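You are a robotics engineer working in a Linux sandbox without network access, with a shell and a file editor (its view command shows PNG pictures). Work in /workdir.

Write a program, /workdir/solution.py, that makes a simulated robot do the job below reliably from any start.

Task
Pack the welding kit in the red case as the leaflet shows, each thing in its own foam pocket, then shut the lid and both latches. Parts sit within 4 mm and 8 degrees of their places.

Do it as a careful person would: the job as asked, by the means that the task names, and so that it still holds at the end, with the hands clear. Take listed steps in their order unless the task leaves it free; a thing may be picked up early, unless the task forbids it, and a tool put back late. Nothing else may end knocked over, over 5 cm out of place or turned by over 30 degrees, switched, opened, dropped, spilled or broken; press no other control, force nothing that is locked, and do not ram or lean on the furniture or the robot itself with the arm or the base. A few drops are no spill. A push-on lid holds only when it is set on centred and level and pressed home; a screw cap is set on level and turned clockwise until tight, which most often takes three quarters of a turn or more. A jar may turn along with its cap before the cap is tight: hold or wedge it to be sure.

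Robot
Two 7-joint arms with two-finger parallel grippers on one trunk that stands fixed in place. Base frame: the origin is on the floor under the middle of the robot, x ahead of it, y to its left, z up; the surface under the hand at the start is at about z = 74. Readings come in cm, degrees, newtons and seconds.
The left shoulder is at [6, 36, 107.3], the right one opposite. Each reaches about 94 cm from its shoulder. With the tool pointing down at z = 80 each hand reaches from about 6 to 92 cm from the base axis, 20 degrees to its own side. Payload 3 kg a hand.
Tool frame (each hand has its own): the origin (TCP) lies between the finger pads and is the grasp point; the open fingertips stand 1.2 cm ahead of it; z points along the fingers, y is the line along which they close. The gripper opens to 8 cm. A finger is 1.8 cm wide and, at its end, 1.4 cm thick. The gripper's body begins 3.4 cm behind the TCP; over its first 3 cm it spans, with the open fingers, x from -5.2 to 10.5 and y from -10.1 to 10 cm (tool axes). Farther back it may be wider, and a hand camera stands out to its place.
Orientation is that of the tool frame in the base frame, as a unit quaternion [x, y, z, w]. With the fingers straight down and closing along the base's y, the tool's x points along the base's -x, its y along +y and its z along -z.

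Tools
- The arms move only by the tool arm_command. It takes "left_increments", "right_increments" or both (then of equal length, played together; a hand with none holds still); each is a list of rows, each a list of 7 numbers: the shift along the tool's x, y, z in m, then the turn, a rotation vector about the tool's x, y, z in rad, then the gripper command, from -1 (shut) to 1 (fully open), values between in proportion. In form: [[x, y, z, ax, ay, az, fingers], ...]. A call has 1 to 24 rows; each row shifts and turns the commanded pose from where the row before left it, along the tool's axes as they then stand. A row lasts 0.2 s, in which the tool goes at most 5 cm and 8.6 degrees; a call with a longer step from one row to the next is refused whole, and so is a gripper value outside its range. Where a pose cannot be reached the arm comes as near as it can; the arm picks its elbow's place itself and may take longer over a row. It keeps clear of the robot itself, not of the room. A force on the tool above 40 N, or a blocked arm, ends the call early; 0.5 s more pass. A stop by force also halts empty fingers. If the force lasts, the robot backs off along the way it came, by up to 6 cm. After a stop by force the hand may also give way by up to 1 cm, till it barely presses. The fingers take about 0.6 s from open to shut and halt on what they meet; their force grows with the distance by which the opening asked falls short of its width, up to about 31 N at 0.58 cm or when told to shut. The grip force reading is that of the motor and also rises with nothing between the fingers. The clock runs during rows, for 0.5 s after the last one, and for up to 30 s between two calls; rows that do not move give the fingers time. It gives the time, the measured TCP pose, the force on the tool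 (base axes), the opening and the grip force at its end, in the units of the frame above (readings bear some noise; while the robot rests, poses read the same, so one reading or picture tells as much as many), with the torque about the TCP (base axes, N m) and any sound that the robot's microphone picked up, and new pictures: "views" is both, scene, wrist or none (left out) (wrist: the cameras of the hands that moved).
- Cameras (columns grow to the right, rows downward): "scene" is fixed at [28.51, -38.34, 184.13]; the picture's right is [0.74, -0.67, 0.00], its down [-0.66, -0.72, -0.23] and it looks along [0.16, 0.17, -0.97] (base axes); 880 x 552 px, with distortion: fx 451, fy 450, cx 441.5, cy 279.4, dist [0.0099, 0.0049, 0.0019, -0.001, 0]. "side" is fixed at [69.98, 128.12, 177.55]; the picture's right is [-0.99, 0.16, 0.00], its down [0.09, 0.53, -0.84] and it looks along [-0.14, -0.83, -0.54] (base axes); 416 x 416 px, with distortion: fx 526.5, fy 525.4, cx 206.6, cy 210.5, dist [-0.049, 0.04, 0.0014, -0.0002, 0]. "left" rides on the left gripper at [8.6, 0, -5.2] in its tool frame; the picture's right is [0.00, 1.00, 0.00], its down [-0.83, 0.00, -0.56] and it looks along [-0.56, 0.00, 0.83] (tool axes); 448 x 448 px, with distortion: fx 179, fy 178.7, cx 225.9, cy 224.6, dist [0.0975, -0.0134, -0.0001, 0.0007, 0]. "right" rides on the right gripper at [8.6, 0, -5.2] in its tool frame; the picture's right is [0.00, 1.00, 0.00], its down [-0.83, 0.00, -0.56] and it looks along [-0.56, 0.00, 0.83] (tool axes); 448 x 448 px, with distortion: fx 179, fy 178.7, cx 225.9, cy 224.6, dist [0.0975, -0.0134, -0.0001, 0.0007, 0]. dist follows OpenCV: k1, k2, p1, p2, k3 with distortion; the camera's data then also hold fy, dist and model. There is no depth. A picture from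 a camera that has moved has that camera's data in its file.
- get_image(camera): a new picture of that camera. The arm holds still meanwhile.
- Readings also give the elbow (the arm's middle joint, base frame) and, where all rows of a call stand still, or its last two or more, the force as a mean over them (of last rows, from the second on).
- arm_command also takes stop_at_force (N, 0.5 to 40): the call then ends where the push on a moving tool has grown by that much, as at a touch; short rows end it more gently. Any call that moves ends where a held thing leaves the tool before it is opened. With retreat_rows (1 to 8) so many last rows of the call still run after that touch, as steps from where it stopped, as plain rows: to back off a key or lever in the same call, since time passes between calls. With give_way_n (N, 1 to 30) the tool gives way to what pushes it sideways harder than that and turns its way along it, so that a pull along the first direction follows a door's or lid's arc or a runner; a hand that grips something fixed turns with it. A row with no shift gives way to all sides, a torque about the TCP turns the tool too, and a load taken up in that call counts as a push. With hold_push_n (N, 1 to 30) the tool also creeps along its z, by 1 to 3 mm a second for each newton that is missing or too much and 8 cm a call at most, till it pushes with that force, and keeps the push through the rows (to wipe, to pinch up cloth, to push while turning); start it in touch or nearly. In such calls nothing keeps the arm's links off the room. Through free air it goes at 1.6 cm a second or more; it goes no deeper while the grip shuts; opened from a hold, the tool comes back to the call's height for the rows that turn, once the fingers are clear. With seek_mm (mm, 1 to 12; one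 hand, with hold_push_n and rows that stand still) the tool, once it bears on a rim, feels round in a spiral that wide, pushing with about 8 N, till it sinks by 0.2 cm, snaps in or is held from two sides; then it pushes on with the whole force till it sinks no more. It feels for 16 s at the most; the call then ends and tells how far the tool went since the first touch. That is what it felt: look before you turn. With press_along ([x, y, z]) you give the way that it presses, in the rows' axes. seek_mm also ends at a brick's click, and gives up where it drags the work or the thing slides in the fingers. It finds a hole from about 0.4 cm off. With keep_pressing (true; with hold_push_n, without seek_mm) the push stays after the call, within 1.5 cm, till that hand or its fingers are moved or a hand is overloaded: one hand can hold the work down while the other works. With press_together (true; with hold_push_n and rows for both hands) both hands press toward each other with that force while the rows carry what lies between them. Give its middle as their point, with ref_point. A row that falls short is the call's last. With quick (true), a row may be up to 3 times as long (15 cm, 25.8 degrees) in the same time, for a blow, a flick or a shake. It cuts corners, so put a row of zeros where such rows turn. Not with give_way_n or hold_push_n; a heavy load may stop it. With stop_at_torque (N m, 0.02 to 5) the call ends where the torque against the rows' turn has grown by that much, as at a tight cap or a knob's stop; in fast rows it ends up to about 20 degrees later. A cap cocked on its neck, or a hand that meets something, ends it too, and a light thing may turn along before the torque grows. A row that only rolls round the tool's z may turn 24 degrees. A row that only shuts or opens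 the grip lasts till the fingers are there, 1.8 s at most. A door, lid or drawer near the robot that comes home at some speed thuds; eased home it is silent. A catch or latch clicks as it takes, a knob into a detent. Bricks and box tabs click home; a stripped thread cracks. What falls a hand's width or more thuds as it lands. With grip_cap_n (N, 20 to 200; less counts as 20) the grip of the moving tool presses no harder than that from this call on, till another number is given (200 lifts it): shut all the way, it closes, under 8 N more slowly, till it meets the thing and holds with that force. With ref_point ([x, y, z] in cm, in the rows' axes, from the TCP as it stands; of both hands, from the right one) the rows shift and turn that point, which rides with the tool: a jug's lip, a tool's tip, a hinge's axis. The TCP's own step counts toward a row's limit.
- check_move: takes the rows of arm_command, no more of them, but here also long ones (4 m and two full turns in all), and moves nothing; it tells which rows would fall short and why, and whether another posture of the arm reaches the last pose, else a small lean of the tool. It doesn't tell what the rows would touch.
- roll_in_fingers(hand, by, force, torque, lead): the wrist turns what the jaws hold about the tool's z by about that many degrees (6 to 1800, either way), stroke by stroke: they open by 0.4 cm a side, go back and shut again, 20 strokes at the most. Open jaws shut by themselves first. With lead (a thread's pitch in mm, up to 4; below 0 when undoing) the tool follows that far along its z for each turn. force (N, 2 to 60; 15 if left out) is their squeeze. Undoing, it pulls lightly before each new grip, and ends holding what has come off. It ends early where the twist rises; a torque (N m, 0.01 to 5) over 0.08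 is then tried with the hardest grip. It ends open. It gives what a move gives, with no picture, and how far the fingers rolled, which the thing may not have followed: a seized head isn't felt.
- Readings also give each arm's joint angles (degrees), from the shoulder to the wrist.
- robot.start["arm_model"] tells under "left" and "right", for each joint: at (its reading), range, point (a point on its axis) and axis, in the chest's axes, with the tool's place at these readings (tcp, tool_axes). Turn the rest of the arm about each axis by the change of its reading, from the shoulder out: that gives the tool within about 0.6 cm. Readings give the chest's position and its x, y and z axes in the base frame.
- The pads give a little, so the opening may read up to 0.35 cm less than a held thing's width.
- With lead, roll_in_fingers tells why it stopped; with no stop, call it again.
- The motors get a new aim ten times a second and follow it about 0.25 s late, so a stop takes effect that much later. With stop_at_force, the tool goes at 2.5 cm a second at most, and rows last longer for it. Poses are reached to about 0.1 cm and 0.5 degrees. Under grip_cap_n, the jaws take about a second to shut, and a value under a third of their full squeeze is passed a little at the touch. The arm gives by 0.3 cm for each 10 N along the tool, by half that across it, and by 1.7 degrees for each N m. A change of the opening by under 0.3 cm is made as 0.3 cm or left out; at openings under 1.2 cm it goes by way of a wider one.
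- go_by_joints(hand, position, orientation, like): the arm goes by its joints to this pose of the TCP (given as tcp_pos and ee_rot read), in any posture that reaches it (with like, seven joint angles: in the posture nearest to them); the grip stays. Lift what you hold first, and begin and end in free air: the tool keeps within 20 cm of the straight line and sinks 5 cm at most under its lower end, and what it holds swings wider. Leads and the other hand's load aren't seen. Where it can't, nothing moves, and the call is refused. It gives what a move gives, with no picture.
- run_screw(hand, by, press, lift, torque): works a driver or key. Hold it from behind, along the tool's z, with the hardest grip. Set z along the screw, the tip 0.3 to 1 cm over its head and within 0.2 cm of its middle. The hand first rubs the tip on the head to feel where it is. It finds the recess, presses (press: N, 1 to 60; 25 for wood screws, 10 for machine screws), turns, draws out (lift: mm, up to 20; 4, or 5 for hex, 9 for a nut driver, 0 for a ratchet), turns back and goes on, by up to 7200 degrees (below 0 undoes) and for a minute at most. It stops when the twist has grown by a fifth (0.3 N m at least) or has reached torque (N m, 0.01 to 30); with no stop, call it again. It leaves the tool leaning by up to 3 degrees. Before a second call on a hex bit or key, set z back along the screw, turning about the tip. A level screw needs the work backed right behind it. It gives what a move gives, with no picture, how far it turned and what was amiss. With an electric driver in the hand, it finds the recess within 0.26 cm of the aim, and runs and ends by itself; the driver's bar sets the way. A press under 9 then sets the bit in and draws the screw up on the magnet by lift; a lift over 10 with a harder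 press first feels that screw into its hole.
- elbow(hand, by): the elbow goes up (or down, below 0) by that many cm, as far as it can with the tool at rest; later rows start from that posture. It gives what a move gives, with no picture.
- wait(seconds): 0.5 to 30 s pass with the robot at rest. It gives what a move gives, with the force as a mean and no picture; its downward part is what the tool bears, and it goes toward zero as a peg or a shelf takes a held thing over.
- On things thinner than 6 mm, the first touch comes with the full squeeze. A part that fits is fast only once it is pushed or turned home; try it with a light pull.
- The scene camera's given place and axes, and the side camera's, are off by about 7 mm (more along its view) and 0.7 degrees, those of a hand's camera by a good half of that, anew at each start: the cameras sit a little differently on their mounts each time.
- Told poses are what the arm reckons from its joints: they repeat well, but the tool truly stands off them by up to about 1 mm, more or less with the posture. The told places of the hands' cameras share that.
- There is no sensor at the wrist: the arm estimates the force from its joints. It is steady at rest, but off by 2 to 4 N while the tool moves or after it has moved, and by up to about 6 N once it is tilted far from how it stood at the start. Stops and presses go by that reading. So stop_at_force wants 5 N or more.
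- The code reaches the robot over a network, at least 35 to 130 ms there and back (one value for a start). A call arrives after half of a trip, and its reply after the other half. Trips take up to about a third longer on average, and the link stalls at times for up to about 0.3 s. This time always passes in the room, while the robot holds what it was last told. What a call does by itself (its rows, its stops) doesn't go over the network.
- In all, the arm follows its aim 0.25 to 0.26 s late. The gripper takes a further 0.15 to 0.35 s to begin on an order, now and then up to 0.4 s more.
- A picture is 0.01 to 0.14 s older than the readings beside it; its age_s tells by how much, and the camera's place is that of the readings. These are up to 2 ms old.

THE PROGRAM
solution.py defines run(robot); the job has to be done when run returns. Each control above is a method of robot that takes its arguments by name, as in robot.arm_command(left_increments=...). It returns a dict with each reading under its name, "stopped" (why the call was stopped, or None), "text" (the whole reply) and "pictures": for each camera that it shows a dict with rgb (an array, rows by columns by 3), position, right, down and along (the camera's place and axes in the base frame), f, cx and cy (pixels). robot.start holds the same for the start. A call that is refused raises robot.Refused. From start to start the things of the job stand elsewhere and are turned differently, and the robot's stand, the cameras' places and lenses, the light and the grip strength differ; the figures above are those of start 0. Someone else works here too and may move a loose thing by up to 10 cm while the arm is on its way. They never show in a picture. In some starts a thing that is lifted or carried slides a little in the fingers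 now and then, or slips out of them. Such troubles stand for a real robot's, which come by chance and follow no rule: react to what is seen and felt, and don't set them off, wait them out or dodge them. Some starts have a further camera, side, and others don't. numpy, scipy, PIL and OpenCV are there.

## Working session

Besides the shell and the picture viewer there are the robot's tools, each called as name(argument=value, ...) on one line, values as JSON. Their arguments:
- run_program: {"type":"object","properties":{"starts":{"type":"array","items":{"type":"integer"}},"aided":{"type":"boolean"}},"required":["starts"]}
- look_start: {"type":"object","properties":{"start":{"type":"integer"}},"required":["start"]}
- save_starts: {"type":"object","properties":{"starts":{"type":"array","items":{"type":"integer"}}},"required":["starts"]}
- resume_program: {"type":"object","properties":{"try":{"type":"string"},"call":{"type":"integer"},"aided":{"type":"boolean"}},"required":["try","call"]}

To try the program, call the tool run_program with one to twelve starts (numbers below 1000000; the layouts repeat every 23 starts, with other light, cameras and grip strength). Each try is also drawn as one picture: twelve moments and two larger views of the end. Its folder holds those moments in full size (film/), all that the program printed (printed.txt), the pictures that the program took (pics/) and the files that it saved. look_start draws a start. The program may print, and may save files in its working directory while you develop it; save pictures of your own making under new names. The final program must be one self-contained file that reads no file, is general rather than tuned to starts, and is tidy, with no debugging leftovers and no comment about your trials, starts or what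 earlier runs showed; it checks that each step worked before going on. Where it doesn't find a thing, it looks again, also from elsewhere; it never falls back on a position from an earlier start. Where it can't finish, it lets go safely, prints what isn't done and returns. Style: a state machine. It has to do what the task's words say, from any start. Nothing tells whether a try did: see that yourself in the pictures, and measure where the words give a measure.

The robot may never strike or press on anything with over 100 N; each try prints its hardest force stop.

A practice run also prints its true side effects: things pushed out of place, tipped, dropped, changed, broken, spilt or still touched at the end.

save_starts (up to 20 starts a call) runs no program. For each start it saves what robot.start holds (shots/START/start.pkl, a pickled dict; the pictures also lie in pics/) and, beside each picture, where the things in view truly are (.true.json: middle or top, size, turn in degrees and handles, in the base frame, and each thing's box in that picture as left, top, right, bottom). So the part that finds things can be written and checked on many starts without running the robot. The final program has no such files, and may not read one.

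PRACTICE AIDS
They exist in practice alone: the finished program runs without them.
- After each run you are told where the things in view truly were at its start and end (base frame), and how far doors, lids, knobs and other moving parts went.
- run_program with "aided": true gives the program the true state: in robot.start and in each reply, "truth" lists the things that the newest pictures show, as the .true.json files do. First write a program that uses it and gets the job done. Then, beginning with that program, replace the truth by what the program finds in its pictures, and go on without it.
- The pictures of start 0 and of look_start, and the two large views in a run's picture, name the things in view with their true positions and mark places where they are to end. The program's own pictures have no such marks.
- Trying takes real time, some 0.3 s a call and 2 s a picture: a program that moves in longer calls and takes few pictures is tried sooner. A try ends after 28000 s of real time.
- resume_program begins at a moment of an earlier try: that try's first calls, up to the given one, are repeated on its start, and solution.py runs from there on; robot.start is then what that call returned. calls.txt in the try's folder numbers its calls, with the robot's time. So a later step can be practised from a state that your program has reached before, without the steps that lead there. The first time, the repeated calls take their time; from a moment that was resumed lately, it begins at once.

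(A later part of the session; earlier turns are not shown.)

run_program(starts=[53,59,61,66,75,83,88,68,69,86,76,82], aided=true)

```text
start 53: the program ran to its end; ended at 1895 s after 913 calls; force stops 0; side effects: none; picture: runs/029_start53/film.png
truly, at the start (base frame, cm): finished welder with tied flex middle [54.2, -43.8, 76.9], turned 169.0 degrees; small cup die middle [40.2, 13.9, 75.5], turned -103.0 degrees; small nose die middle [46.9, 32.9, 75.7], turned -173.0 degrees; medium cup die middle [54.4, 29.4, 75.6], turned 123.0 degrees; medium nose die middle [49.2, 22.9, 75.8], turned -80.0 degrees; large cup die middle [65.3, 3.3, 75.7], turned 9.0 degrees; large nose die middle [50.5, 15.8, 75.9], turned -59.0 degrees; die bolt middle [30.5, 15.7, 75.6], turned -13.0 degrees; die bolt middle [57.8, 12.6, 75.6], turned 167.0 degrees; die bolt middle [41.9, 32.4, 75.6], turned 68.0 degrees; white trial coupler middle [69.9, 22.3, 75.7], turned -95.0 degrees; white trial coupler middle [30.1, 33.2, 75.7], turned 66.0 degrees; blue stand foot middle [56.7, 40.0, 75.1], turned -77.0 degrees; blue stand foot middle [59.8, 18.3, 75.1], turned 163.0 degrees; yellow tape measure middle [33.8, -38.9, 75.3], turned -141.0 degrees; orange die key middle [66.6, -17.2, 74.8], turned 133.0 degrees
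truly, at the end (base frame, cm): finished welder with tied flex middle [52.1, -5.7, 77.5], turned -90.0 degrees; small cup die middle [43.3, 6.7, 76.1], turned 137.0 degrees; small nose die middle [37.9, 6.6, 76.3], turned -173.0 degrees; medium cup die middle [43.4, 1.3, 76.2], turned 93.0 degrees; medium nose die middle [37.9, 1.4, 76.4], turned -80.0 degrees; large cup die middle [43.4, -4.8, 76.3], turned 174.0 degrees; large nose die middle [37.9, -4.7, 76.5], turned -59.0 degrees; die bolt middle [48.7, -21.8, 76.2], turned -13.0 degrees; die bolt middle [48.7, -26.3, 76.2], turned 167.0 degrees; die bolt middle [48.7, -24.1, 76.2], turned 8.0 degrees; white trial coupler middle [49.5, 3.0, 76.3], turned -156.0 degrees; white trial coupler middle [49.5, 6.8, 76.3], turned -23.0 degrees; blue stand foot middle [44.6, -17.4, 76.3], turned -90.0 degrees; blue stand foot middle [37.8, -17.4, 76.3], turned 90.0 degrees; yellow tape measure middle [54.2, -24.1, 76.3], turned -88.0 degrees; pipe marker middle [40.9, -10.2, 76.2], turned -90.0 degrees

start 59: the program ran to its end; ended at 1856 s after 912 calls; force stops 0; side effects: none; picture: runs/029_start59/film.png
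truly, at the start (base frame, cm): finished welder with tied flex middle [48.9, -65.1, 76.9], turned -177.0 degrees; small cup die middle [75.8, -10.5, 75.5], turned -20.0 degrees; small nose die middle [29.7, -26.2, 75.7], turned 5.0 degrees; medium cup die middle [32.8, -4.3, 75.6], turned -84.0 degrees; medium nose die middle [48.5, 7.7, 75.8], turned 152.0 degrees; large cup die middle [41.3, 15.8, 75.7], turned -170.0 degrees; large nose die middle [76.4, 1.0, 75.9], turned 70.0 degrees; die bolt middle [42.1, 4.8, 75.6], turned 133.0 degrees; die bolt middle [41.7, -5.5, 75.6], turned 20.0 degrees; die bolt middle [28.3, 4.8, 75.6], turned 25.0 degrees; white trial coupler middle [66.5, -6.0, 75.7], turned 158.0 degrees; white trial coupler middle [67.9, 5.3, 75.7], turned -48.0 degrees; blue stand foot middle [52.2, -1.9, 75.1], turned -131.0 degrees; blue stand foot middle [74.2, -28.1, 75.1], turned 59.0 degrees; yellow tape measure middle [42.4, -54.5, 75.3], turned -101.0 degrees; pipe marker middle [72.4, -43.7, 74.7], turned -161.0 degrees
truly, at the end (base frame, cm): finished welder with tied flex middle [52.1, -25.6, 77.5], turned -90.0 degrees; small cup die middle [43.3, -13.2, 76.1], turned 55.0 degrees; small nose die middle [37.9, -13.3, 76.3], turned 5.0 degrees; medium cup die middle [43.3, -18.6, 76.2], turned -84.0 degrees; medium nose die middle [38.0, -18.6, 76.4], turned 152.0 degrees; large cup die middle [43.4, -24.7, 76.3], turned -170.0 degrees; large nose die middle [37.9, -24.7, 76.5], turned 160.0 degrees; die bolt middle [48.7, -41.8, 76.2], turned 133.0 degrees; die bolt middle [48.6, -46.2, 76.2], turned -70.0 degrees; die bolt middle [48.7, -44.1, 76.2], turned -35.0 degrees; white trial coupler middle [49.5, -16.8, 76.3],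 turned 174.0 degrees; white trial coupler middle [49.5, -13.1, 76.3], turned -138.0 degrees; blue stand foot middle [37.7, -37.4, 76.3], turned 90.0 degrees; blue stand foot middle [44.5, -37.3, 76.3], turned 90.0 degrees; yellow tape measure middle [54.2, -44.0, 76.3], turned -89.0 degrees; pipe marker middle [41.0, -30.0, 76.2], turned -90.0 degrees

start 61: the program ran to its end; ended at 2489 s after 1148 calls; force stops 0; side effects: none; picture: runs/029_start61/film.png
truly, at the start (base frame, cm): finished welder with tied flex middle [56.2, -37.4, 76.9], turned 175.0 degrees; small cup die middle [38.8, 29.2, 75.5], turned -155.0 degrees; small nose die middle [73.3, 35.1, 75.7], turned 24.0 degrees; medium cup die middle [64.0, 26.8, 75.6], turned -45.0 degrees; medium nose die middle [74.2, 19.9, 75.8], turned -83.0 degrees; large cup die middle [56.2, 18.3, 75.7], turned -59.0 degrees; large nose die middle [48.6, 14.2, 75.9], turned 0.0 degrees; die bolt middle [40.8, 36.2, 75.6], turned 144.0 degrees; die bolt middle [49.8, 41.3, 75.6], turned -102.0 degrees; die bolt middle [62.0, 34.6, 75.6], turned -129.0 degrees; white trial coupler middle [39.6, 20.2, 75.7], turned -10.0 degrees; white trial coupler middle [46.9, 35.1, 75.7], turned 171.0 degrees; blue stand foot middle [65.0, 19.1, 75.1], turned 37.0 degrees; blue stand foot middle [84.6, 4.9, 75.1], turned -80.0 degrees; yellow tape measure middle [38.9, 1.2, 75.3], turned 71.0 degrees; pipe marker middle [38.7, -14.0, 74.7], turned -12.0 degrees
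truly, at the end (base frame, cm): finished welder with tied flex middle [62.0, -5.6, 77.5], turned -90.0 degrees; small cup die middle [53.2, 6.7, 76.1], turned 42.0 degrees; small nose die middle [47.8, 6.8, 76.3], turned 99.0 degrees; medium cup die middle [53.2, 1.5, 76.2], turned -44.0 degrees; medium nose die middle [47.8, 1.4, 76.4], turned -35.0 degrees; large cup die middle [53.3, -4.7, 76.3], turned -29.0 degrees; large nose die middle [47.8, -4.6, 76.5], turned 0.0 degrees; die bolt middle [58.6, -21.9, 76.2], turned 144.0 degrees; die bolt middle [58.7, -24.1, 76.2], turned -39.0 degrees; die bolt middle [58.7, -26.3, 76.2], turned 141.0 degrees; white trial coupler middle [59.4, 3.1, 76.3], turned -100.0 degrees; white trial coupler middle [59.3, 6.9, 76.3], turned 81.0 degrees; blue stand foot middle [47.8, -17.3, 76.3], turned 90.0 degrees; blue stand foot middle [54.5, -17.3, 76.3], turned 90.0 degrees; yellow tape measure middle [64.2, -24.0, 76.3], turned -91.0 degrees; pipe marker middle [50.8, -10.0, 76.2], turned -90.0 degrees

start 66: the program ran to its end; ended at 1611 s after 843 calls; force stops 0; side effects: none; picture: runs/029_start66/film.png
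truly, at the start (base frame, cm): finished welder with tied flex middle [37.6, -69.6, 76.9], turned 180.0 degrees; small cup die middle [39.1, -9.3, 75.5], turned 16.0 degrees; small nose die middle [39.8, 11.0, 75.7], turned 77.0 degrees; medium cup die middle [62.6, -18.2, 75.6], turned 80.0 degrees; medium nose die middle [33.3, -4.0, 75.8], turned -79.0 degrees; large cup die middle [43.0, -0.8, 75.7], turned 146.0 degrees; large nose die middle [21.5, 4.3, 75.9], turned 72.0 degrees; die bolt middle [27.2, -11.1, 75.6], turned -123.0 degrees; die bolt middle [24.3, -36.0, 75.6], turned -66.0 degrees; die bolt middle [28.2, -1.3, 75.6], turned 139.0 degrees; white trial coupler middle [22.9, -15.1, 75.7], turned -114.0 degrees; white trial coupler middle [56.0, 0.7, 75.7], turned -25.0 degrees; blue stand foot middle [67.1, -3.5, 75.1], turned -113.0 degrees; blue stand foot middle [62.5, -27.5, 75.1], turned -148.0 degrees; yellow tape measure middle [23.5, -50.1, 75.3], turned 8.0 degrees; pipe marker middle [66.5, -46.4, 74.7], turned -20.0 degrees
truly, at the end (base frame, cm): finished welder with tied flex middle [47.1, -30.6, 77.5], turned -90.0 degrees; small cup die middle [38.4, -18.3, 76.1], turned 76.0 degrees; small nose die middle [33.1, -18.3, 76.3], turned 78.0 degrees; medium cup die middle [38.4, -23.5, 76.2], turned 110.0 degrees; medium nose die middle [33.0, -23.5, 76.4], turned -79.0 degrees; large cup die middle [38.5, -29.7, 76.3], turned 176.0 degrees; large nose die middle [33.0, -29.6, 76.5], turned 72.0 degrees; die bolt middle [43.9, -46.7, 76.2], turned 24.0 degrees; die bolt middle [43.9, -51.2, 76.2], turned -131.0 degrees; white trial coupler middle [44.6, -21.8, 76.3], turned 157.0 degrees; white trial coupler middle [44.6,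 -18.0, 76.3], turned -115.0 degrees; blue stand foot middle [32.8, -42.3, 76.3], turned 90.0 degrees; blue stand foot middle [39.6, -42.3, 76.3], turned 90.0 degrees; yellow tape measure middle [49.3, -49.0, 76.3], turned -91.0 degrees; pipe marker middle [36.0, -35.0, 76.2], turned -90.0 degrees; orange die key middle [36.3, -45.1, 76.2], turned -90.0 degrees

start 75: the program ran to its end; ended at 1667 s after 813 calls; force stops 0; side effects: none; picture: runs/029_start75/film.png
truly, at the start (base frame, cm): finished welder with tied flex middle [52.2, -43.5, 76.9], turned -177.0 degrees; small cup die middle [40.0, -14.7, 75.5], turned -63.0 degrees; small nose die middle [40.4, 22.7, 75.7], turned -150.0 degrees; medium cup die middle [37.8, 29.8, 75.6], turned 29.0 degrees; medium nose die middle [39.6, 15.5, 75.8], turned 173.0 degrees; large cup die middle [47.2, 23.6, 75.7], turned 165.0 degrees; large nose die middle [55.4, 19.5, 75.9], turned 44.0 degrees; die bolt middle [40.4, 3.6, 75.6], turned 152.0 degrees; die bolt middle [50.0, 34.4, 75.6], turned -14.0 degrees; die bolt middle [43.4, 35.2, 75.6], turned -22.0 degrees; white trial coupler middle [67.8, 20.8, 75.7], turned 17.0 degrees; white trial coupler middle [62.0, 31.9, 75.7], turned -173.0 degrees; blue stand foot middle [76.0, 4.8, 75.1], turned 175.0 degrees; blue stand foot middle [81.6, 23.2, 75.1], turned 7.0 degrees; yellow tape measure middle [38.6, -29.1, 75.3], turned 163.0 degrees; pipe marker middle [52.0, -31.2, 74.7], turned 92.0 degrees
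truly, at the end (base frame, cm): finished welder with tied flex middle [62.0, -5.7, 77.5], turned -90.0 degrees; small cup die middle [53.3, 6.7, 76.1], turned -123.0 degrees; small nose die middle [47.9, 6.7, 76.3], turned -150.0 degrees; medium cup die middle [53.4, 1.4, 76.2], turned 59.0 degrees; medium nose die middle [47.9, 1.4, 76.4], turned -173.0 degrees; large cup die middle [53.4, -4.7, 76.3], turned -180.0 degrees; large nose die middle [47.9, -4.6, 76.5], turned 44.0 degrees; die bolt middle [58.7, -24.0, 76.2], turned 92.0 degrees; die bolt middle [58.7, -26.2, 76.2], turned -106.0 degrees; die bolt middle [58.7, -21.8, 76.2], turned -23.0 degrees; white trial coupler middle [59.5, 6.9, 76.3], turned -59.0 degrees; white trial coupler middle [59.5, 3.1, 76.3], turned 97.0 degrees; blue stand foot middle [47.7, -17.3, 76.3], turned -90.0 degrees; blue stand foot middle [54.5, -17.3, 76.3], turned 90.0 degrees; yellow tape measure middle [64.1, -24.0, 76.3], turned -92.0 degrees; pipe marker middle [50.9, -10.1, 76.2], turned -90.0 degrees

start 83: the program ran to its end; ended at 1777 s after 870 calls; force stops 0; side effects: none; picture: runs/029_start83/film.png
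truly, at the start (base frame, cm): finished welder with tied flex middle [42.9, -43.0, 76.9], turned 180.0 degrees; small cup die middle [53.2, 34.4, 75.5], turned 162.0 degrees; small nose die middle [42.7, 21.1, 75.7], turned -29.0 degrees; medium cup die middle [51.3, 26.7, 75.6], turned 0.0 degrees; medium nose die middle [29.1, -2.1, 75.8], turned -15.0 degrees; large cup die middle [27.2, 35.8, 75.7], turned 61.0 degrees; large nose die middle [33.0, 15.2, 75.9], turned 96.0 degrees; die bolt middle [34.5, 36.4, 75.6], turned -80.0 degrees; die bolt middle [53.9, 21.4, 75.6], turned -146.0 degrees; die bolt middle [57.2, 13.6, 75.6], turned 53.0 degrees; white trial coupler middle [29.5, 28.6, 75.7], turned -88.0 degrees; white trial coupler middle [33.4, 23.5, 75.7], turned 46.0 degrees; blue stand foot middle [74.8, 7.8, 75.1], turned 130.0 degrees; blue stand foot middle [43.9, 13.4, 75.1], turned -173.0 degrees; yellow tape measure middle [32.3, -33.1, 75.3], turned 89.0 degrees; pipe marker middle [42.8, -31.4, 74.7], turned -84.0 degrees
truly, at the end (base frame, cm): finished welder with tied flex middle [52.0, -5.6, 77.5], turned -90.0 degrees; small cup die middle [43.3, 6.7, 76.1], turned 79.0 degrees; small nose die middle [37.9, 6.7, 76.3], turned -30.0 degrees; medium cup die middle [43.3, 1.4, 76.2], turned -30.0 degrees; medium nose die middle [37.9, 1.4, 76.4], turned -15.0 degrees; large cup die middle [43.3, -4.7, 76.3], turned 34.0 degrees; large nose die middle [37.9, -4.6, 76.5], turned 96.0 degrees; die bolt middle [48.6, -21.7, 76.2], turned -80.0 degrees; die bolt middle [48.8, -23.9, 76.2], turned 154.0 degrees; die bolt middle [48.6, -26.3, 76.2], turned -61.0 degrees; white trial coupler middle [49.5, 3.1, 76.3], turned 2.0 degrees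; white trial coupler middle [49.5, 6.9, 76.3], turned -44.0 degrees; blue stand foot middle [37.7, -17.3, 76.3], turned -90.0 degrees; blue stand foot middle [44.5, -17.3, 76.3], turned 90.0 degrees; yellow tape measure middle [54.1, -24.0, 76.3], turned -90.0 degrees; pipe marker middle [40.9, -10.1, 76.2], turned -90.0 degrees

start 88: the program ran to its end; ended at 1588 s after 793 calls; force stops 0; side effects: none; picture: runs/029_start88/film.png
truly, at the start (base frame, cm): finished welder with tied flex middle [51.2, -49.4, 76.9], turned 176.0 degrees; small cup die middle [55.4, 29.3, 75.5], turned 89.0 degrees; small nose die middle [34.8, -11.0, 75.7], turned -53.0 degrees; medium cup die middle [37.5, 14.6, 75.6], turned -12.0 degrees; medium nose die middle [52.2, 22.3, 75.8], turned 30.0 degrees; large cup die middle [57.3, 12.7, 75.7], turned -78.0 degrees; large nose die middle [36.5, 29.3, 75.9], turned 80.0 degrees; die bolt middle [63.9, 14.3, 75.6], turned -82.0 degrees; die bolt middle [36.0, -6.5, 75.6], turned 91.0 degrees; die bolt middle [76.3, 10.8, 75.6], turned 38.0 degrees; white trial coupler middle [44.2, 17.5, 75.7], turned 32.0 degrees; white trial coupler middle [67.9, 7.3, 75.7], turned -154.0 degrees; blue stand foot middle [68.8, 25.6, 75.1], turned 175.0 degrees; blue stand foot middle [75.3, -4.9, 75.1], turned 0.0 degrees; yellow tape measure middle [35.9, -38.8, 75.3], turned -82.0 degrees; pipe marker middle [75.6, -25.8, 74.7], turned 6.0 degrees
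truly, at the end (base frame, cm): finished welder with tied flex middle [57.0, -10.7, 77.5], turned -90.0 degrees; small cup die middle [48.3, 1.6, 76.1], turned 143.0 degrees; medium cup die middle [48.2, -3.7, 76.2], turned -12.0 degrees; medium nose die middle [42.8, -3.6, 76.4], turned 30.0 degrees; large cup die middle [48.2, -9.8, 76.3], turned -78.0 degrees; large nose die middle [42.8, -9.8, 76.5], turned 80.0 degrees; die bolt middle [53.7, -29.0, 76.2], turned -127.0 degrees; die bolt middle [53.6, -31.3, 76.2], turned 1.0 degrees; die bolt middle [53.7, -26.9, 76.2], turned -149.0 degrees; white trial coupler middle [54.4, -2.0, 76.3], turned -43.0 degrees; white trial coupler middle [54.4, 1.9, 76.3], turned 26.0 degrees; blue stand foot middle [42.6, -22.4, 76.3], turned 90.0 degrees; blue stand foot middle [49.5, -22.4, 76.3], turned -90.0 degrees; yellow tape measure middle [59.1, -29.0, 76.3], turned -91.0 degrees; pipe marker middle [45.8, -15.1, 76.2], turned -90.0 degrees; orange die key middle [46.1, -25.2, 76.2], turned -90.0 degrees

start 68: the program ran to its end; ended at 1598 s after 778 calls; force stops 0; side effects: none; picture: runs/029_start68/film.png
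truly, at the start (base frame, cm): finished welder with tied flex middle [52.8, -54.9, 76.9], turned 180.0 degrees; small cup die middle [65.8, 23.3, 75.5], turned -150.0 degrees; small nose die middle [54.0, 23.7, 75.7], turned -148.0 degrees; medium cup die middle [83.7, 16.9, 75.6], turned -162.0 degrees; medium nose die middle [37.6, 24.5, 75.8], turned 31.0 degrees; large cup die middle [79.0, 2.9, 75.7], turned -156.0 degrees; large nose die middle [49.3, 7.3, 75.9], turned -29.0 degrees; die bolt middle [66.3, 18.8, 75.6], turned -101.0 degrees; die bolt middle [38.5, 1.7, 75.6], turned -38.0 degrees; die bolt middle [72.1, 6.0, 75.6], turned 96.0 degrees; white trial coupler middle [76.2, 17.8, 75.7], turned -174.0 degrees; white trial coupler middle [57.4, 9.1, 75.7], turned 163.0 degrees; blue stand foot middle [75.4, -8.3, 75.1], turned -24.0 degrees; blue stand foot middle [59.2, 16.9, 75.1], turned 159.0 degrees; yellow tape measure middle [39.5, -16.9, 75.3], turned -83.0 degrees; pipe marker middle [81.7, -27.2, 74.7], turned -123.0 degrees
truly, at the end (base frame, cm): finished welder with tied flex middle [62.1, -15.7, 77.5], turned -90.0 degrees; small cup die middle [53.3, -3.4, 76.1], turned 106.0 degrees; small nose die middle [47.9, -3.5, 76.3], turned -148.0 degrees; medium cup die middle [53.3, -8.7, 76.2], turned -131.0 degrees; medium nose die middle [47.9, -8.7, 76.4], turned 31.0 degrees; large cup die middle [53.3, -14.8, 76.3], turned -95.0 degrees; large nose die middle [47.9, -14.8, 76.5], turned -29.0 degrees; die bolt middle [58.9, -34.1, 76.2], turned -40.0 degrees; die bolt middle [58.9, -31.8, 76.2], turned -38.0 degrees; die bolt middle [58.8, -36.2, 76.2], turned 52.0 degrees; white trial coupler middle [59.6, -6.9, 76.3],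 turned 42.0 degrees; white trial coupler middle [59.4, -3.2, 76.3], turned 73.0 degrees; blue stand foot middle [54.7, -27.5, 76.3], turned -90.0 degrees; blue stand foot middle [47.9, -27.5, 76.3], turned 91.0 degrees; yellow tape measure middle [64.3, -34.1, 76.3], turned -91.0 degrees; pipe marker middle [51.0, -20.2, 76.2], turned -89.0 degrees

start 69: the program ran to its end; ended at 1306 s after 653 calls; force stops 0; side effects: none; picture: runs/029_start69/film.png
truly, at the start (base frame, cm): finished welder with tied flex middle [44.7, -55.5, 76.9], turned 179.0 degrees; small cup die middle [54.6, 12.8, 75.5], turned -18.0 degrees; small nose die middle [27.8, 17.7, 75.7], turned 136.0 degrees; medium cup die middle [68.0, 7.4, 75.6], turned 143.0 degrees; medium nose die middle [30.3, 6.5, 75.8], turned 162.0 degrees; large cup die middle [65.6, 23.6, 75.7], turned -96.0 degrees; large nose die middle [37.2, 8.1, 75.9], turned -159.0 degrees; die bolt middle [28.9, -8.3, 75.6], turned -85.0 degrees; die bolt middle [32.8, 21.6, 75.6], turned -173.0 degrees; die bolt middle [49.8, 12.8, 75.6], turned 63.0 degrees; white trial coupler middle [46.3, 22.7, 75.7], turned -27.0 degrees; white trial coupler middle [49.1, 6.4, 75.7], turned -142.0 degrees; blue stand foot middle [58.5, 5.4, 75.1], turned -30.0 degrees; blue stand foot middle [62.9, -3.7, 75.1], turned -110.0 degrees; yellow tape measure middle [31.0, -43.3, 75.3], turned -111.0 degrees; pipe marker middle [51.0, -45.2, 74.7], turned 112.0 degrees
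truly, at the end (base frame, cm): finished welder with tied flex middle [52.1, -15.7, 77.5], turned -90.0 degrees; small cup die middle [43.3, -3.4, 76.1], turned 42.0 degrees; small nose die middle [37.8, -3.4, 76.3], turned 136.0 degrees; medium cup die middle [43.3, -8.6, 76.2], turned -127.0 degrees; medium nose die middle [37.8, -8.7, 76.4], turned 162.0 degrees; large cup die middle [43.3, -14.8, 76.3], turned 174.0 degrees; large nose die middle [37.9, -14.8, 76.5], turned -159.0 degrees; die bolt middle [48.8, -36.4, 76.2], turned 5.0 degrees; die bolt middle [48.8, -32.0, 76.2], turned -127.0 degrees; die bolt middle [48.6, -34.2, 76.2], turned 3.0 degrees; white trial coupler middle [49.4, -7.0, 76.3], turned -117.0 degrees; white trial coupler middle [49.5, -3.2, 76.3], turned -82.0 degrees; blue stand foot middle [37.7, -27.4, 76.3], turned -90.0 degrees; blue stand foot middle [44.6, -27.5, 76.3], turned -90.0 degrees; yellow tape measure middle [54.0, -34.1, 76.3], turned -90.0 degrees; pipe marker middle [41.0, -20.1, 76.2], turned -89.0 degrees

start 86: the program ran to its end; ended at 1842 s after 958 calls; force stops 0; side effects: none; picture: runs/029_start86/film.png
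truly, at the start (base frame, cm): finished welder with tied flex middle [42.9, -45.2, 76.9], turned 178.0 degrees; small cup die middle [49.6, 28.4, 75.5], turned 161.0 degrees; small nose die middle [30.6, 17.4, 75.7], turned 26.0 degrees; medium cup die middle [29.2, 6.9, 75.6], turned -107.0 degrees; medium nose die middle [29.9, 36.1, 75.8], turned -159.0 degrees; large cup die middle [56.9, 21.3, 75.7], turned 76.0 degrees; large nose die middle [48.9, 17.8, 75.9], turned 63.0 degrees; die bolt middle [64.4, 35.9, 75.6], turned -136.0 degrees; die bolt middle [73.3, 22.3, 75.6], turned 113.0 degrees; die bolt middle [28.6, 1.8, 75.6], turned -31.0 degrees; white trial coupler middle [57.7, 29.9, 75.7], turned -164.0 degrees; white trial coupler middle [37.8, 22.3, 75.7], turned 102.0 degrees; blue stand foot middle [70.9, -10.2, 75.1], turned 106.0 degrees; blue stand foot middle [69.5, 1.0, 75.1], turned -13.0 degrees; pipe marker middle [49.1, -32.2, 74.7], turned 103.0 degrees; orange die key middle [75.7, -37.9, 74.8], turned 168.0 degrees
truly, at the end (base frame, cm): finished welder with tied flex middle [52.1, -5.8, 77.5], turned -90.0 degrees; small cup die middle [43.3, 6.6, 76.1], turned -139.0 degrees; small nose die middle [37.9, 6.6, 76.3], turned 26.0 degrees; medium cup die middle [43.3, 1.3, 76.2], turned -152.0 degrees; medium nose die middle [37.9, 1.4, 76.4], turned -159.0 degrees; large cup die middle [43.3, -4.7, 76.3], turned 145.0 degrees; large nose die middle [37.8, -4.7, 76.5], turned 63.0 degrees; die bolt middle [48.7, -24.2, 76.2], turned 74.0 degrees; die bolt middle [48.6, -26.4, 76.2], turned 68.0 degrees; die bolt middle [48.7, -22.0, 76.2], turned -31.0 degrees; white trial coupler middle [49.5, 6.9, 76.3], turned 93.0 degrees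; white trial coupler middle [49.5, 3.0, 76.3], turned 14.0 degrees; blue stand foot middle [44.5, -17.5, 76.3], turned -90.0 degrees; blue stand foot middle [37.7, -17.4, 76.3], turned 90.0 degrees; yellow tape measure middle [54.2, -24.1, 76.3], turned -91.0 degrees; pipe marker middle [40.9, -10.1, 76.2], turned -90.0 degrees

start 76: the program ran to its end; ended at 2148 s after 1024 calls; force stops 0; side effects: none; picture: runs/029_start76/film.png
truly, at the start (base frame, cm): finished welder with tied flex middle [54.2, -43.8, 76.9], turned 169.0 degrees; small cup die middle [40.2, 13.9, 75.5], turned -103.0 degrees; small nose die middle [46.9, 32.9, 75.7], turned -173.0 degrees; medium cup die middle [54.4, 29.4, 75.6], turned 123.0 degrees; medium nose die middle [49.2, 22.9, 75.8], turned -80.0 degrees; large cup die middle [65.3, 3.3, 75.7], turned 9.0 degrees; large nose die middle [50.5, 15.8, 75.9], turned -59.0 degrees; die bolt middle [30.5, 15.7, 75.6], turned -13.0 degrees; die bolt middle [57.8, 12.6, 75.6], turned 167.0 degrees; die bolt middle [41.9, 32.4, 75.6], turned 68.0 degrees; white trial coupler middle [69.9, 22.3, 75.7], turned -95.0 degrees; white trial coupler middle [30.1, 33.2, 75.7], turned 66.0 degrees; blue stand foot middle [56.7, 40.0, 75.1], turned -77.0 degrees; blue stand foot middle [59.8, 18.3, 75.1], turned 163.0 degrees; yellow tape measure middle [33.8, -38.9, 75.3], turned -141.0 degrees; orange die key middle [66.6, -17.2, 74.8], turned 133.0 degrees
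truly, at the end (base frame, cm): finished welder with tied flex middle [52.2, -5.6, 77.5], turned -90.0 degrees; small cup die middle [43.5, 6.7, 76.1], turned -103.0 degrees; small nose die middle [38.1, 6.7, 76.3], turned -173.0 degrees; medium cup die middle [43.5, 1.5, 76.2], turned 153.0 degrees; medium nose die middle [38.1, 1.5, 76.4], turned -80.0 degrees; large cup die middle [43.4, -4.7, 76.3], turned -81.0 degrees; large nose die middle [38.0, -4.6, 76.5], turned -57.0 degrees; die bolt middle [48.8, -24.1, 76.2], turned 17.0 degrees; die bolt middle [48.7, -26.2, 76.2], turned 12.0 degrees; white trial coupler middle [49.7, 6.9, 76.3], turned -155.0 degrees; white trial coupler middle [49.7, 3.2, 76.3], turned 157.0 degrees; blue stand foot middle [44.6, -17.4, 76.3], turned -90.0 degrees; blue stand foot middle [37.9, -17.4, 76.3], turned 90.0 degrees; yellow tape measure middle [54.2, -24.0, 76.3], turned -92.0 degrees; pipe marker middle [41.1, -10.0, 76.2], turned -90.0 degrees; orange die key middle [41.2, -20.2, 76.2], turned -90.0 degrees

start 82: the program ran to its end; ended at 2223 s after 1094 calls; force stops 0; side effects: none; picture: runs/029_start82/film.png
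truly, at the start (base frame, cm): finished welder with tied flex middle [48.9, -65.1, 76.9], turned -177.0 degrees; small cup die middle [75.8, -10.5, 75.5], turned -20.0 degrees; small nose die middle [29.7, -26.2, 75.7], turned 5.0 degrees; medium cup die middle [32.8, -4.3, 75.6], turned -84.0 degrees; medium nose die middle [48.5, 7.7, 75.8], turned 152.0 degrees; large cup die middle [41.3, 15.8, 75.7], turned -170.0 degrees; large nose die middle [76.4, 1.0, 75.9], turned 70.0 degrees; die bolt middle [42.1, 4.7, 75.6], turned 133.0 degrees; die bolt middle [41.7, -5.5, 75.6], turned 20.0 degrees; die bolt middle [28.3, 4.8, 75.6], turned 25.0 degrees; white trial coupler middle [66.5, -6.0, 75.7], turned 158.0 degrees; white trial coupler middle [67.9, 5.3, 75.7], turned -48.0 degrees; blue stand foot middle [52.2, -1.9, 75.1], turned -131.0 degrees; blue stand foot middle [74.2, -28.1, 75.1], turned 59.0 degrees; yellow tape measure middle [42.4, -54.5, 75.3], turned -101.0 degrees; pipe marker middle [72.4, -43.7, 74.7], turned -161.0 degrees
truly, at the end (base frame, cm): finished welder with tied flex middle [52.1, -25.9, 77.5], turned -90.0 degrees; small cup die middle [43.4, -13.4, 76.1], turned 145.0 degrees; small nose die middle [38.0, -13.4, 76.3], turned 5.0 degrees; medium cup die middle [43.4, -18.7, 76.2], turned -51.0 degrees; medium nose die middle [38.0, -18.7, 76.4], turned 152.0 degrees; large cup die middle [43.3, -24.8, 76.3], turned -141.0 degrees; large nose die middle [37.9, -24.8, 76.5], turned 166.0 degrees; die bolt middle [48.8, -46.3, 76.2], turned -137.0 degrees; die bolt middle [48.7, -42.1, 76.2], turned 20.0 degrees; die bolt middle [48.7, -44.2, 76.2], turned 84.0 degrees; white trial coupler middle [49.6, -17.1, 76.3],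 turned -132.0 degrees; white trial coupler middle [49.6, -13.3, 76.3], turned 13.0 degrees; blue stand foot middle [37.7, -37.5, 76.3], turned 90.0 degrees; blue stand foot middle [44.6, -37.5, 76.3], turned 89.0 degrees; yellow tape measure middle [54.2, -44.1, 76.3], turned -91.0 degrees; pipe marker middle [41.1, -30.2, 76.2], turned -90.0 degrees
```

```bash
cd /workdir; python tmp/dig.py 029 14 | cut -c1-190; for r in runs/029_*; do tail -n 2 $r/debug.txt | head -1; done; ls runs/029_start53 runs/029_start53/film; cat tmp/dig.py
```

```text
== 029_start53 [1866s cpu280 call899 5
[1137s call548] PULL marker [34.5 -9.3] right yaw149 slant52 skew0 open0.0 lid12.0  [-4.12 -5.66 -0.  ]
[1184s call558] PULL marker [34.5 -9.3] right yaw149 slant52 skew0 open0.0 lid12.0  [-4.15 -5.64 -0.  ]
[1764s call857] PRESS 
    proud -0.04000000000000625
    The kit is packed, the lid shut and both latches closed.
== 029_start59 [1829s cpu198 call899 5
[1701s call845] PRESS 
    proud 0.010000000000005116
[1733s call859] PRESS 
    proud 0.06999590000023659
    The kit is packed, the lid shut and both latches closed.
== 029_start61 [2467s cpu473 call1137 15
[396s call191] PICK small cup die [-18.6  41.2] left yaw0 slant0 skew0 open4.4 lid105.0 direct 
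    INSERT: the small cup die has slipped out of the fingers
[1355s call675] PICK stand foot [ 8.5 28.1] left yaw37 slant8 skew0 open3.2 lid105.0 direct 
    PICK: the stand foot has slipped out of the fingers
[1515s call750] PRESS 
    proud 0.6399999999999864
[1580s call776] PICK stand foot [-8.9 -8.1] right yaw90 slant0 skew2 open3.3 lid105.0  
    PICK: the right arm did not get through (stopped in row 14 (right hand): the force on the tool changed by as much as was
[1689s call814] PICK stand foot [-8.8 -8.1] right yaw90 slant0 skew0 open3.2 lid105.0  
    PICK: the right arm did not get through (stopped in row 14 (right hand): the force on the tool changed by as much as was
[1782s call844] PICK stand foot [-8.8 -8.1] right yaw-90 slant8 skew1 open3.2 lid105.0  
    SET_DOWN: the stand foot has slipped out of the fingers
[2057s call948] PICK stand foot [ -6.  -33.9] right yaw-91 slant0 skew0 open3.2 lid105.0 direct 
    INSERT: the stand foot has slipped out of the fingers
    ...
    The kit is packed, the lid shut and both latches closed.
== 029_start66 [1602s cpu181 call837 13
[1520s call790] LATCH 
    LATCH: the left arm did not get through (out of reach)
[1538s call799] LATCH 
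    LATCH: the left arm did not get through (out of reach)
[1548s call805] LATCH 
    LATCH: the left arm did not get through (out of reach)
[1562s call814] LATCH 
    LATCH: the left arm did not get through (out of reach)
[1576s call821] LATCH 
    LATCH: the left arm did not get through (out of reach)
[1591s call831] LATCH 
    LATCH: the left arm did not get through (out of reach)
    Not done: close a latch
== 029_start68 [1569s cpu155 call764 5
[1448s call714] PRESS 
    proud -0.06999999999999318
[1480s call727] PRESS 
    proud 0.01999590000023943
    The kit is packed, the lid shut and both latches closed.
== 029_start69 [1285s cpu126 call643 1
    The kit is packed, the lid shut and both latches closed.
== 029_start75 [1645s cpu192 call802 6
[446s call226] PICK medium nose die [-16.9  24.6] left yaw0 slant0 skew0 open3.6 lid105.0 direct 
    PICK: the medium nose die has slipped out of the fingers
[1359s call670] PULL key [ 30.  -15.4] right yaw179 slant28 skew0 open0.0 lid12.0  [-4.   0.1 -0. ]
[1552s call763] PRESS 
    proud -0.04999999999999716
    The kit is packed, the lid shut and both latches closed.
== 029_start76 [2122s cpu347 call1010 14
[940s call462] PRESS 
    proud 0.009996700000229453
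[964s call473] PICK bolt [-4.8 41.5] left yaw-0 slant0 skew0 open2.5 lid105.0 direct 
    PICK: the bolt has slipped out of the fingers
[1293s call618] PULL marker [34.7 -9.3] right yaw149 slant52 skew0 open0.0 lid12.0  [-4.09 -5.68  0.  ]
[1357s call635] PICK marker [ 31.1 -13.8] right yaw132 slant46 skew58 open7.3 lid12.0  
    PICK: the fingers closed to 0.0 cm on the marker
[1427s call672] PICK marker [ 29.1 -10.5] right yaw132 slant46 skew58 open7.3 lid12.0  
    PICK: the marker has slipped out of the fingers
[1679s call789] PICK stand foot [10. 49.] left yaw83 slant0 skew20 open4.0 lid105.0  
    PICK: the stand foot has slipped out of the fingers
[2028s call967] PRESS 
    proud 0.03999590000023545
    The kit is packed, the lid shut and both latches closed.
== 029_start82 [2195s cpu314 call1081 15
[11s call4] CALIBRATE 
    CALIBRATE: the left camera's pictures do not agree
[326s call148] PICK welder [  2.3 -36.2] right yaw-87 slant8 skew0 open7.4 lid105.0 direct 
    PICK: the welder has slipped out of the fingers
[1148s call570] PICK coupler [20.1 23. ] left yaw-15 slant0 skew0 open4.1 lid20.0  
    SET_DOWN: the coupler has slipped out of the fingers
[1791s call907] PICK key [ 19.7 -28.2] right yaw-91 slant0 skew0 open2.8 lid12.0  
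    PICK: the key has slipped out of the fingers
[2042s call1012] PRESS 
    proud 0.03999590000023545
[2066s call1025] PRESS 
    proud -0.04999999999999716
[2099s call1040] PRESS 
    proud 0.049995900000226356
    ...
    The kit is packed, the lid shut and both latches closed.
== 029_start83 [1748s cpu231 call856 5
[280s call142] PICK small cup die [ 6.7 43.5] left yaw-0 slant0 skew0 open4.4 lid105.0 direct 
    PICK: the small cup die has slipped out of the fingers
[1155s call603] PICK stand foot [28.2 16.8] left yaw-172 slant40 skew58 open7.7 lid12.0  
    SET_DOWN: the stand foot has slipped out of the fingers
    The kit is packed, the lid shut and both latches closed.
== 029_start86 [1816s cpu198 call944 7
[517s call254] PICK large cup die [10.4 30.3] left yaw0 slant0 skew0 open5.8 lid105.0 direct 
    INSERT: the large cup die has slipped out of the fingers
[781s call394] PICK coupler [11.3 38.9] left yaw15 slant0 skew0 open4.1 lid105.0 direct 
    INSERT: the coupler has slipped out of the fingers
[1543s call780] PICK key [ 24.  -27.8] right yaw78 slant15 skew0 open2.8 lid105.0 direct 
    INSERT: the key does not go in
    The kit is packed, the lid shut and both latches closed.
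== 029_start88 [1568s cpu207 call784 3
[1062s call544] PICK marker [ 24.1 -11.7] right yaw154 slant28 skew58 open7.5 lid12.0  
    SET_DOWN: the marker has slipped out of the fingers
    The kit is packed, the lid shut and both latches closed.
The kit is packed, the lid shut and both latches closed.
The kit is packed, the lid shut and both latches closed.
The kit is packed, the lid shut and both latches closed.
Not done: close a latch
The kit is packed, the lid shut and both latches closed.
The kit is packed, the lid shut and both latches closed.
The kit is packed, the lid shut and both latches closed.
The kit is packed, the lid shut and both latches closed.
The kit is packed, the lid shut and both latches closed.
The kit is packed, the lid shut and both latches closed.
The kit is packed, the lid shut and both latches closed.
The kit is packed, the lid shut and both latches closed.
runs/029_start53:
calls.txt
debug.txt
film
film.png
log.pkl
pics
printed.txt
solution.py

runs/029_start53/film:
00_0s.png
01_51s.png
02_97s.png
03_174s.png
04_279s.png
05_444s.png
06_678s.png
07_881s.png
08_1103s.png
09_1298s.png
10_1597s.png
11_1895s.png
"""digest of a run: anomalies with the state line before them. usage: dig.py RUNPREFIX [maxlines]"""
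import sys,glob,re
mx=int(sys.argv[2]) if len(sys.argv)>2 else 14
for f in sorted(glob.glob(f'/workdir/runs/{sys.argv[1]}*/debug.txt')):
    L=open(f).read().split('\n'); out=[]; last=''; shown=''
    for l in L:
        if l.startswith('['):
            if re.search(r'\] (PICK|PULL|INSPECT|SHUT|LATCH|PRESS|REVIEW|SURVEY|CALIB)',l): last=l
            if re.search(r'\] (SEARCH|PULL|PRESS)',l): out.append(re.sub(r'cpu\d+ ','',l)[:110]); shown=l
        elif re.match(r'[A-Z_]{4,}:',l) or 'thud' in l or 'above' in l or 'blocked' in l or 'proud' in l or l.startswith(('Not done','The kit','Traceback')):
            if last!=shown and not l.startswith(('Not','The','   proud')): out.append(re.sub(r'cpu\d+ ','',last)[:110]); shown=last
            out.append('    '+l.strip()[:120])
    o=[]
    for l in out:
        if not o or l!=o[-1]: o.append(l)
    t=[l for l in L if l.startswith('[')][-1].split(']')[0]
    print('==',f.split('/')[-2],t,len(o)); print('\n'.join(o[:mx]+(['    ...',o[-1][:70]] if len(o)>mx else [])))
```

```bash
cd /workdir && sed -n '/SHUT/,$p' runs/029_start66/debug.txt | cut -c1-200; tail -n 62 runs/029_start66/calls.txt | cut -c1-160 | head -40; cat dev/k9.py; cat runs/028_start20/debug.txt | cut -c1-260 | head -50
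```

```text
[1447s cpu165 call763] SHUT 
   #141 case 0.74 n737 d[ 0.01 -0.04  0.  ] r[-0.  -0.   0.2] z76.18 t0
   gap -0.20999777661030805
[1491s cpu167 call780] LATCH 
      call787 arm_command ['heard: click'] None
[1520s cpu174 call790] LATCH 
LATCH: the left arm did not get through (out of reach)
[1535s cpu175 call797] RECOVER 
[1538s cpu175 call799] LATCH 
LATCH: the left arm did not get through (out of reach)
[1545s cpu176 call803] RECOVER 
[1548s cpu176 call805] LATCH 
LATCH: the left arm did not get through (out of reach)
[1558s cpu177 call812] RECOVER 
[1562s cpu177 call814] LATCH 
LATCH: the left arm did not get through (out of reach)
[1572s cpu178 call819] RECOVER 
[1576s cpu178 call821] LATCH 
LATCH: the left arm did not get through (out of reach)
[1589s cpu180 call829] RECOVER 
[1591s cpu180 call831] LATCH 
LATCH: the left arm did not get through (out of reach)
[1602s cpu181 call837] RECOVER 
Not done: close a latch
mounts [(array([0.2 , 0.1 , 0.29]), array([0.33, 0.22, 0.14])), (array([ 0.11,  0.32, -0.06]), array([-0.42, -0.05,  0.14]))]
773 1472.0 s arm_command
774 1473.7 s arm_command
775 1474.7 s arm_command
776 1480.0 s arm_command
777 1484.0 s arm_command
778 1487.5 s arm_command
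779 1489.7 s arm_command
780 1490.9 s arm_command
781 1500.5 s arm_command
782 1502.1 s go_by_joints
783 1503.6 s go_by_joints
784 1505.0 s go_by_joints
785 1507.2 s go_by_joints
786 1508.5 s go_by_joints
787 1513.9 s arm_command
788 1514.8 s arm_command
789 1515.8 s arm_command
790 1519.8 s arm_command
791 1522.6 s arm_command
792 1524.7 s go_by_joints
793 1526.1 s go_by_joints
794 1527.8 s go_by_joints
795 1529.4 s go_by_joints
796 1534.8 s arm_command
797 1536.6 s arm_command
798 1538.4 s arm_command
799 1540.2 s arm_command
800 1541.2 s go_by_joints
801 1545.0 s arm_command
802 1546.8 s arm_command
803 1547.5 s arm_command
804 1549.3 s arm_command
805 1550.8 s arm_command
806 1552.5 s go_by_joints
807 1555.4 s go_by_joints
808 1558.4 s arm_command
809 1560.4 s arm_command
810 1562.2 s arm_command
811 1563.9 s arm_command
812 1564.9 s go_by_joints
def script(job):
    r = job.robot; R, L = job.arms
    for arm in job.arms: arm.move(shift(z=max(0.0, 122 - arm.aim[2, 3])) @ arm.aim, arm.parking, step=4)
    R.make_way(-34.6); R.move(R.parking, step=4)
    L.move(tool((45, 5, 112)), step=4)
    out = []
    rng = np.random.default_rng(0)
    def check(arm, pose):
        rep = r.check_move(**{arm.side + '_increments': [arm.row(inverse(arm.aim) @ pose)]})
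        return rep['text']
    for x, y, z, yaw in itertools.product((20, 23, 26, 29, 32, 36), (-5, -15, -24, -33, -42), (82, 92), (0, -90)):
        pose = tool((x, y, z), yaw)
        t = check(L, pose); q, ok = L.postures([pose])
        out.append((pose, q[0], ok[0], t))
        print(x, y, z, yaw, ok[0], q[0].round(), L.room([pose], R.solids(), 0, enough=20).round(1), t.replace('\n', ' ')[:300])
    LOG['checks'] = out
20 -5 82 0 True [ 71.  12.  -0. 150.  -0.  18.  71.] [12.7] every row is in reach
20 -5 82 -90 True [ 71.  12.   0. 150.   0.  18. -19.] [16.7] every row is in reach
20 -5 92 0 True [ 71.  -4.   0. 150.  -0.  35.  71.] [12.7] every row is in reach
20 -5 92 -90 True [ 71.  -4.  -0. 150.   0.  35. -19.] [16.7] every row is in reach
20 -15 82 0 True [ 75.  22.  -0. 131.  -0.  26.  75.] [4.3] every row is in reach
20 -15 82 -90 True [ 75.  22.   0. 131.   0.  26. -15.] [6.9] every row is in reach
20 -15 92 0 True [ 75.   9.  -0. 131.  -0.  39.  75.] [4.3] every row is in reach
20 -15 92 -90 True [ 75.   9.   0. 131.   0.  39. -15.] [6.9] every row is in reach
20 -24 82 0 True [ 77.  33.  -0. 112.  -0.  35.  77.] [-0.4] every row is in reach
20 -24 82 -90 True [ 77.  33.   0. 112.   0.  35. -13.] [-1.6] every row is in reach
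20 -24 92 0 True [ 77.  22.  -0. 112.  -0.  46.  77.] [-0.4] every row is in reach
20 -24 92 -90 True [ 77.  22.   0. 112.   0.  46. -13.] [-1.6] every row is in reach
20 -33 82 0 True [79. 46. -0. 89. -0. 46. 79.] [-7.8] left hand would fall short: row 1 (row 1: the arm would meet the other arm; short by 5.0 cm and 0.0 degrees; no clear posture reaches the last pose from here; it does with the tool turned by [-21.0, 21.0, 0
20 -33 82 -90 True [ 79.  46.   0.  89.   0.  46. -12.] [-7.3] left hand would fall short: row 1 (row 1: the arm would meet the robot's body; short by 5.0 cm and 8.0 degrees; no clear posture reaches the last pose from here)
20 -33 92 0 True [79. 36. -0. 88. -0. 55. 79.] [-7.8] left hand would fall short: row 1 (row 1: the arm would meet the other arm; short by 3.7 cm and 0.0 degrees; no clear posture reaches the last pose from here; it does with the tool turned by [-30.0, 0.0, 0.
20 -33 92 -90 True [ 79.  36.   0.  89.   0.  55. -12.] [-7.3] left hand would fall short: row 1 (row 1: the arm would meet the other arm; short by 6.6 cm and 12.0 degrees; no clear posture reaches the last pose from here; it does with the tool turned by [0.0,
20 -42 82 0 True [80. 67. -0. 49. -0. 64. 80.] [-5.8] left hand would fall short: row 1 (row 1: the arm would meet the other arm; short by 11.6 cm and 0.0 degrees; no clear posture reaches the last pose from here)
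20 -42 82 -90 True [ 80.  67.   0.  49.   0.  64. -10.] [-6.1] left hand would fall short: row 1 (row 1: the arm would meet the other arm; short by 10.6 cm and 16.0 degrees; no clear posture reaches the last pose from here; it does with the tool turned by [-21
20 -42 92 0 True [80. 59. -0. 48. -0. 72. 80.] [-5.8] left hand would fall short: row 1 (row 1: the arm would meet the other arm; short by 9.3 cm and 0.0 degrees; no clear posture reaches the last pose from here)
20 -42 92 -90 True [ 80.  59.   0.  49.   0.  72. -10.] [-6.1] left hand would fall short: row 1 (row 1: the arm would meet the other arm; short by 8.3 cm and 14.0 degrees; no clear posture reaches the last pose from here)
23 -5 82 0 True [ 68.  13.  -0. 148.  -0.  19.  68.] [14.1] every row is in reach
23 -5 82 -90 True [ 67.  13.   0. 148.   0.  19. -23.] [17.3] every row is in reach
23 -5 92 0 True [ 68.  -3.   0. 148.  -0.  35.  67.] [14.1] every row is in reach
23 -5 92 -90 True [ 67.  -3.  -0. 148.   0.  35. -23.] [17.3] every row is in reach
23 -15 82 0 True [ 72.  23.  -0. 130.  -0.  27.  72.] [6.5] every row is in reach
23 -15 82 -90 True [ 72.  23.   0. 130.   0.  27. -18.] [7.8] every row is in reach
23 -15 92 0 True [ 72.  11.  -0. 129.  -0.  40.  72.] [6.5] every row is in reach
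23 -15 92 -90 True [ 72.  11.   0. 129.   0.  40. -18.] [7.8] every row is in reach
23 -24 82 0 True [ 74.  34.  -0. 110.  -0.  36.  74.] [0.8] every row is in reach
23 -24 82 -90 True [ 74.  34.   0. 111.   0.  36. -16.] [0.1] every row is in reach
23 -24 92 0 True [ 74.  23.  -0. 110.  -0.  47.  74.] [0.8] every row is in reach
23 -24 92 -90 True [ 74.  23.   0. 110.   0.  47. -16.] [0.1] every row is in reach
23 -33 82 0 True [76. 47. -0. 87. -0. 47. 76.] [-4.9] left hand would fall short: row 1 (row 1: the arm would meet the robot's body; short by 1.2 cm and 0.0 degrees; no clear posture reaches the last pose from here; it does with the tool turned by [-11.0, 11.0
23 -33 82 -90 True [ 76.  47.   0.  87.   0.  47. -14.] [-4.4] left hand would fall short: row 1 (row 1: the arm would meet the robot's body; short by 2.4 cm and 4.0 degrees; no clear posture reaches the last pose from here; it does with the tool turned by [0.
23 -33 92 0 True [76. 38. -0. 86. -0. 56. 76.] [-4.9] left hand would fall short: row 1 (row 1: the arm would meet the other arm; short by 1.2 cm and 0.0 degrees; no clear posture reaches the last pose from here; it does with the tool turned by [0.0, 15.0, 0.0
23 -33 92 -90 True [ 76.  38.   0.  86.   0.  56. -14.] [-4.4] left hand would fall short: row 1 (row 1: the arm would meet the other arm; short by 1.1 cm and 2.0 degrees; another posture of the arm reaches the last pose)
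23 -42 82 0 True [78. 70. -0. 43. -0. 67. 78.] [-3.7] left hand would fall short: row 1 (row 1: the arm would meet the other arm; short by 7.5 cm and 0.0 degrees; no clear posture reaches the last pose from here; it does with the tool turned by [-21.0, 21.0, 0
23 -42 82 -90 True [ 78.  70.   0.  44.   0.  67. -12.] [-3.4] left hand would fall short: row 1 (row 1: the arm would meet the other arm; short by 6.2 cm and 10.0 degrees; no clear posture reaches the last pose from here; it does with the tool turned by [-21.
23 -42 92 0 True [78. 62. -0. 43. -0. 75. 78.] [-3.7] left hand would fall short: row 1 (row 1: the arm would meet the other arm; short by 5.8 cm and 0.0 degrees; no clear posture reaches the last pose from here; it does with the tool turned by [-30.0, 0.0, 0.
23 -42 92 -90 True [ 78.  62.   0.  43.   0.  75. -12.] [-3.4] left hand would fall short: row 1 (row 1: the arm would meet the other arm; short by 4.6 cm and 8.0 degrees; no clear posture reaches the last pose from here; it does with the tool turned by [-30.0
26 -5 82 0 True [ 64.  14.  -0. 145.  -0.  20.  64.] [15.9] every row is in reach
26 -5 82 -90 True [ 64.  14.   0. 146.   0.  20. -26.] [18.2] every row is in reach
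26 -5 92 0 True [ 64.  -1.   0. 145.  -0.  36.  64.] [15.9] every row is in reach
26 -5 92 -90 True [ 64.  -1.  -0. 145.   0.  36. -26.] [18.2] every row is in reach
26 -15 82 0 True [ 69.  24.  -0. 127.  -0.  28.  69.] [8.9] every row is in reach
26 -15 82 -90 True [ 69.  24.   0. 127.   0.  28. -21.] [9.2] every row is in reach
26 -15 92 0 True [ 69.  12.  -0. 127.  -0.  41.  69.] [8.9] every row is in reach
26 -15 92 -90 True [ 69.  12.   0. 127.   0.  41. -21.] [9.2] every row is in reach
26 -24 82 0 True [ 72.  35.  -0. 108.  -0.  37.  72.] [2.6] every row is in reach
26 -24 82 -90 True [ 72.  35.   0. 108.   0.  37. -18.] [2.3] every row is in reach
```

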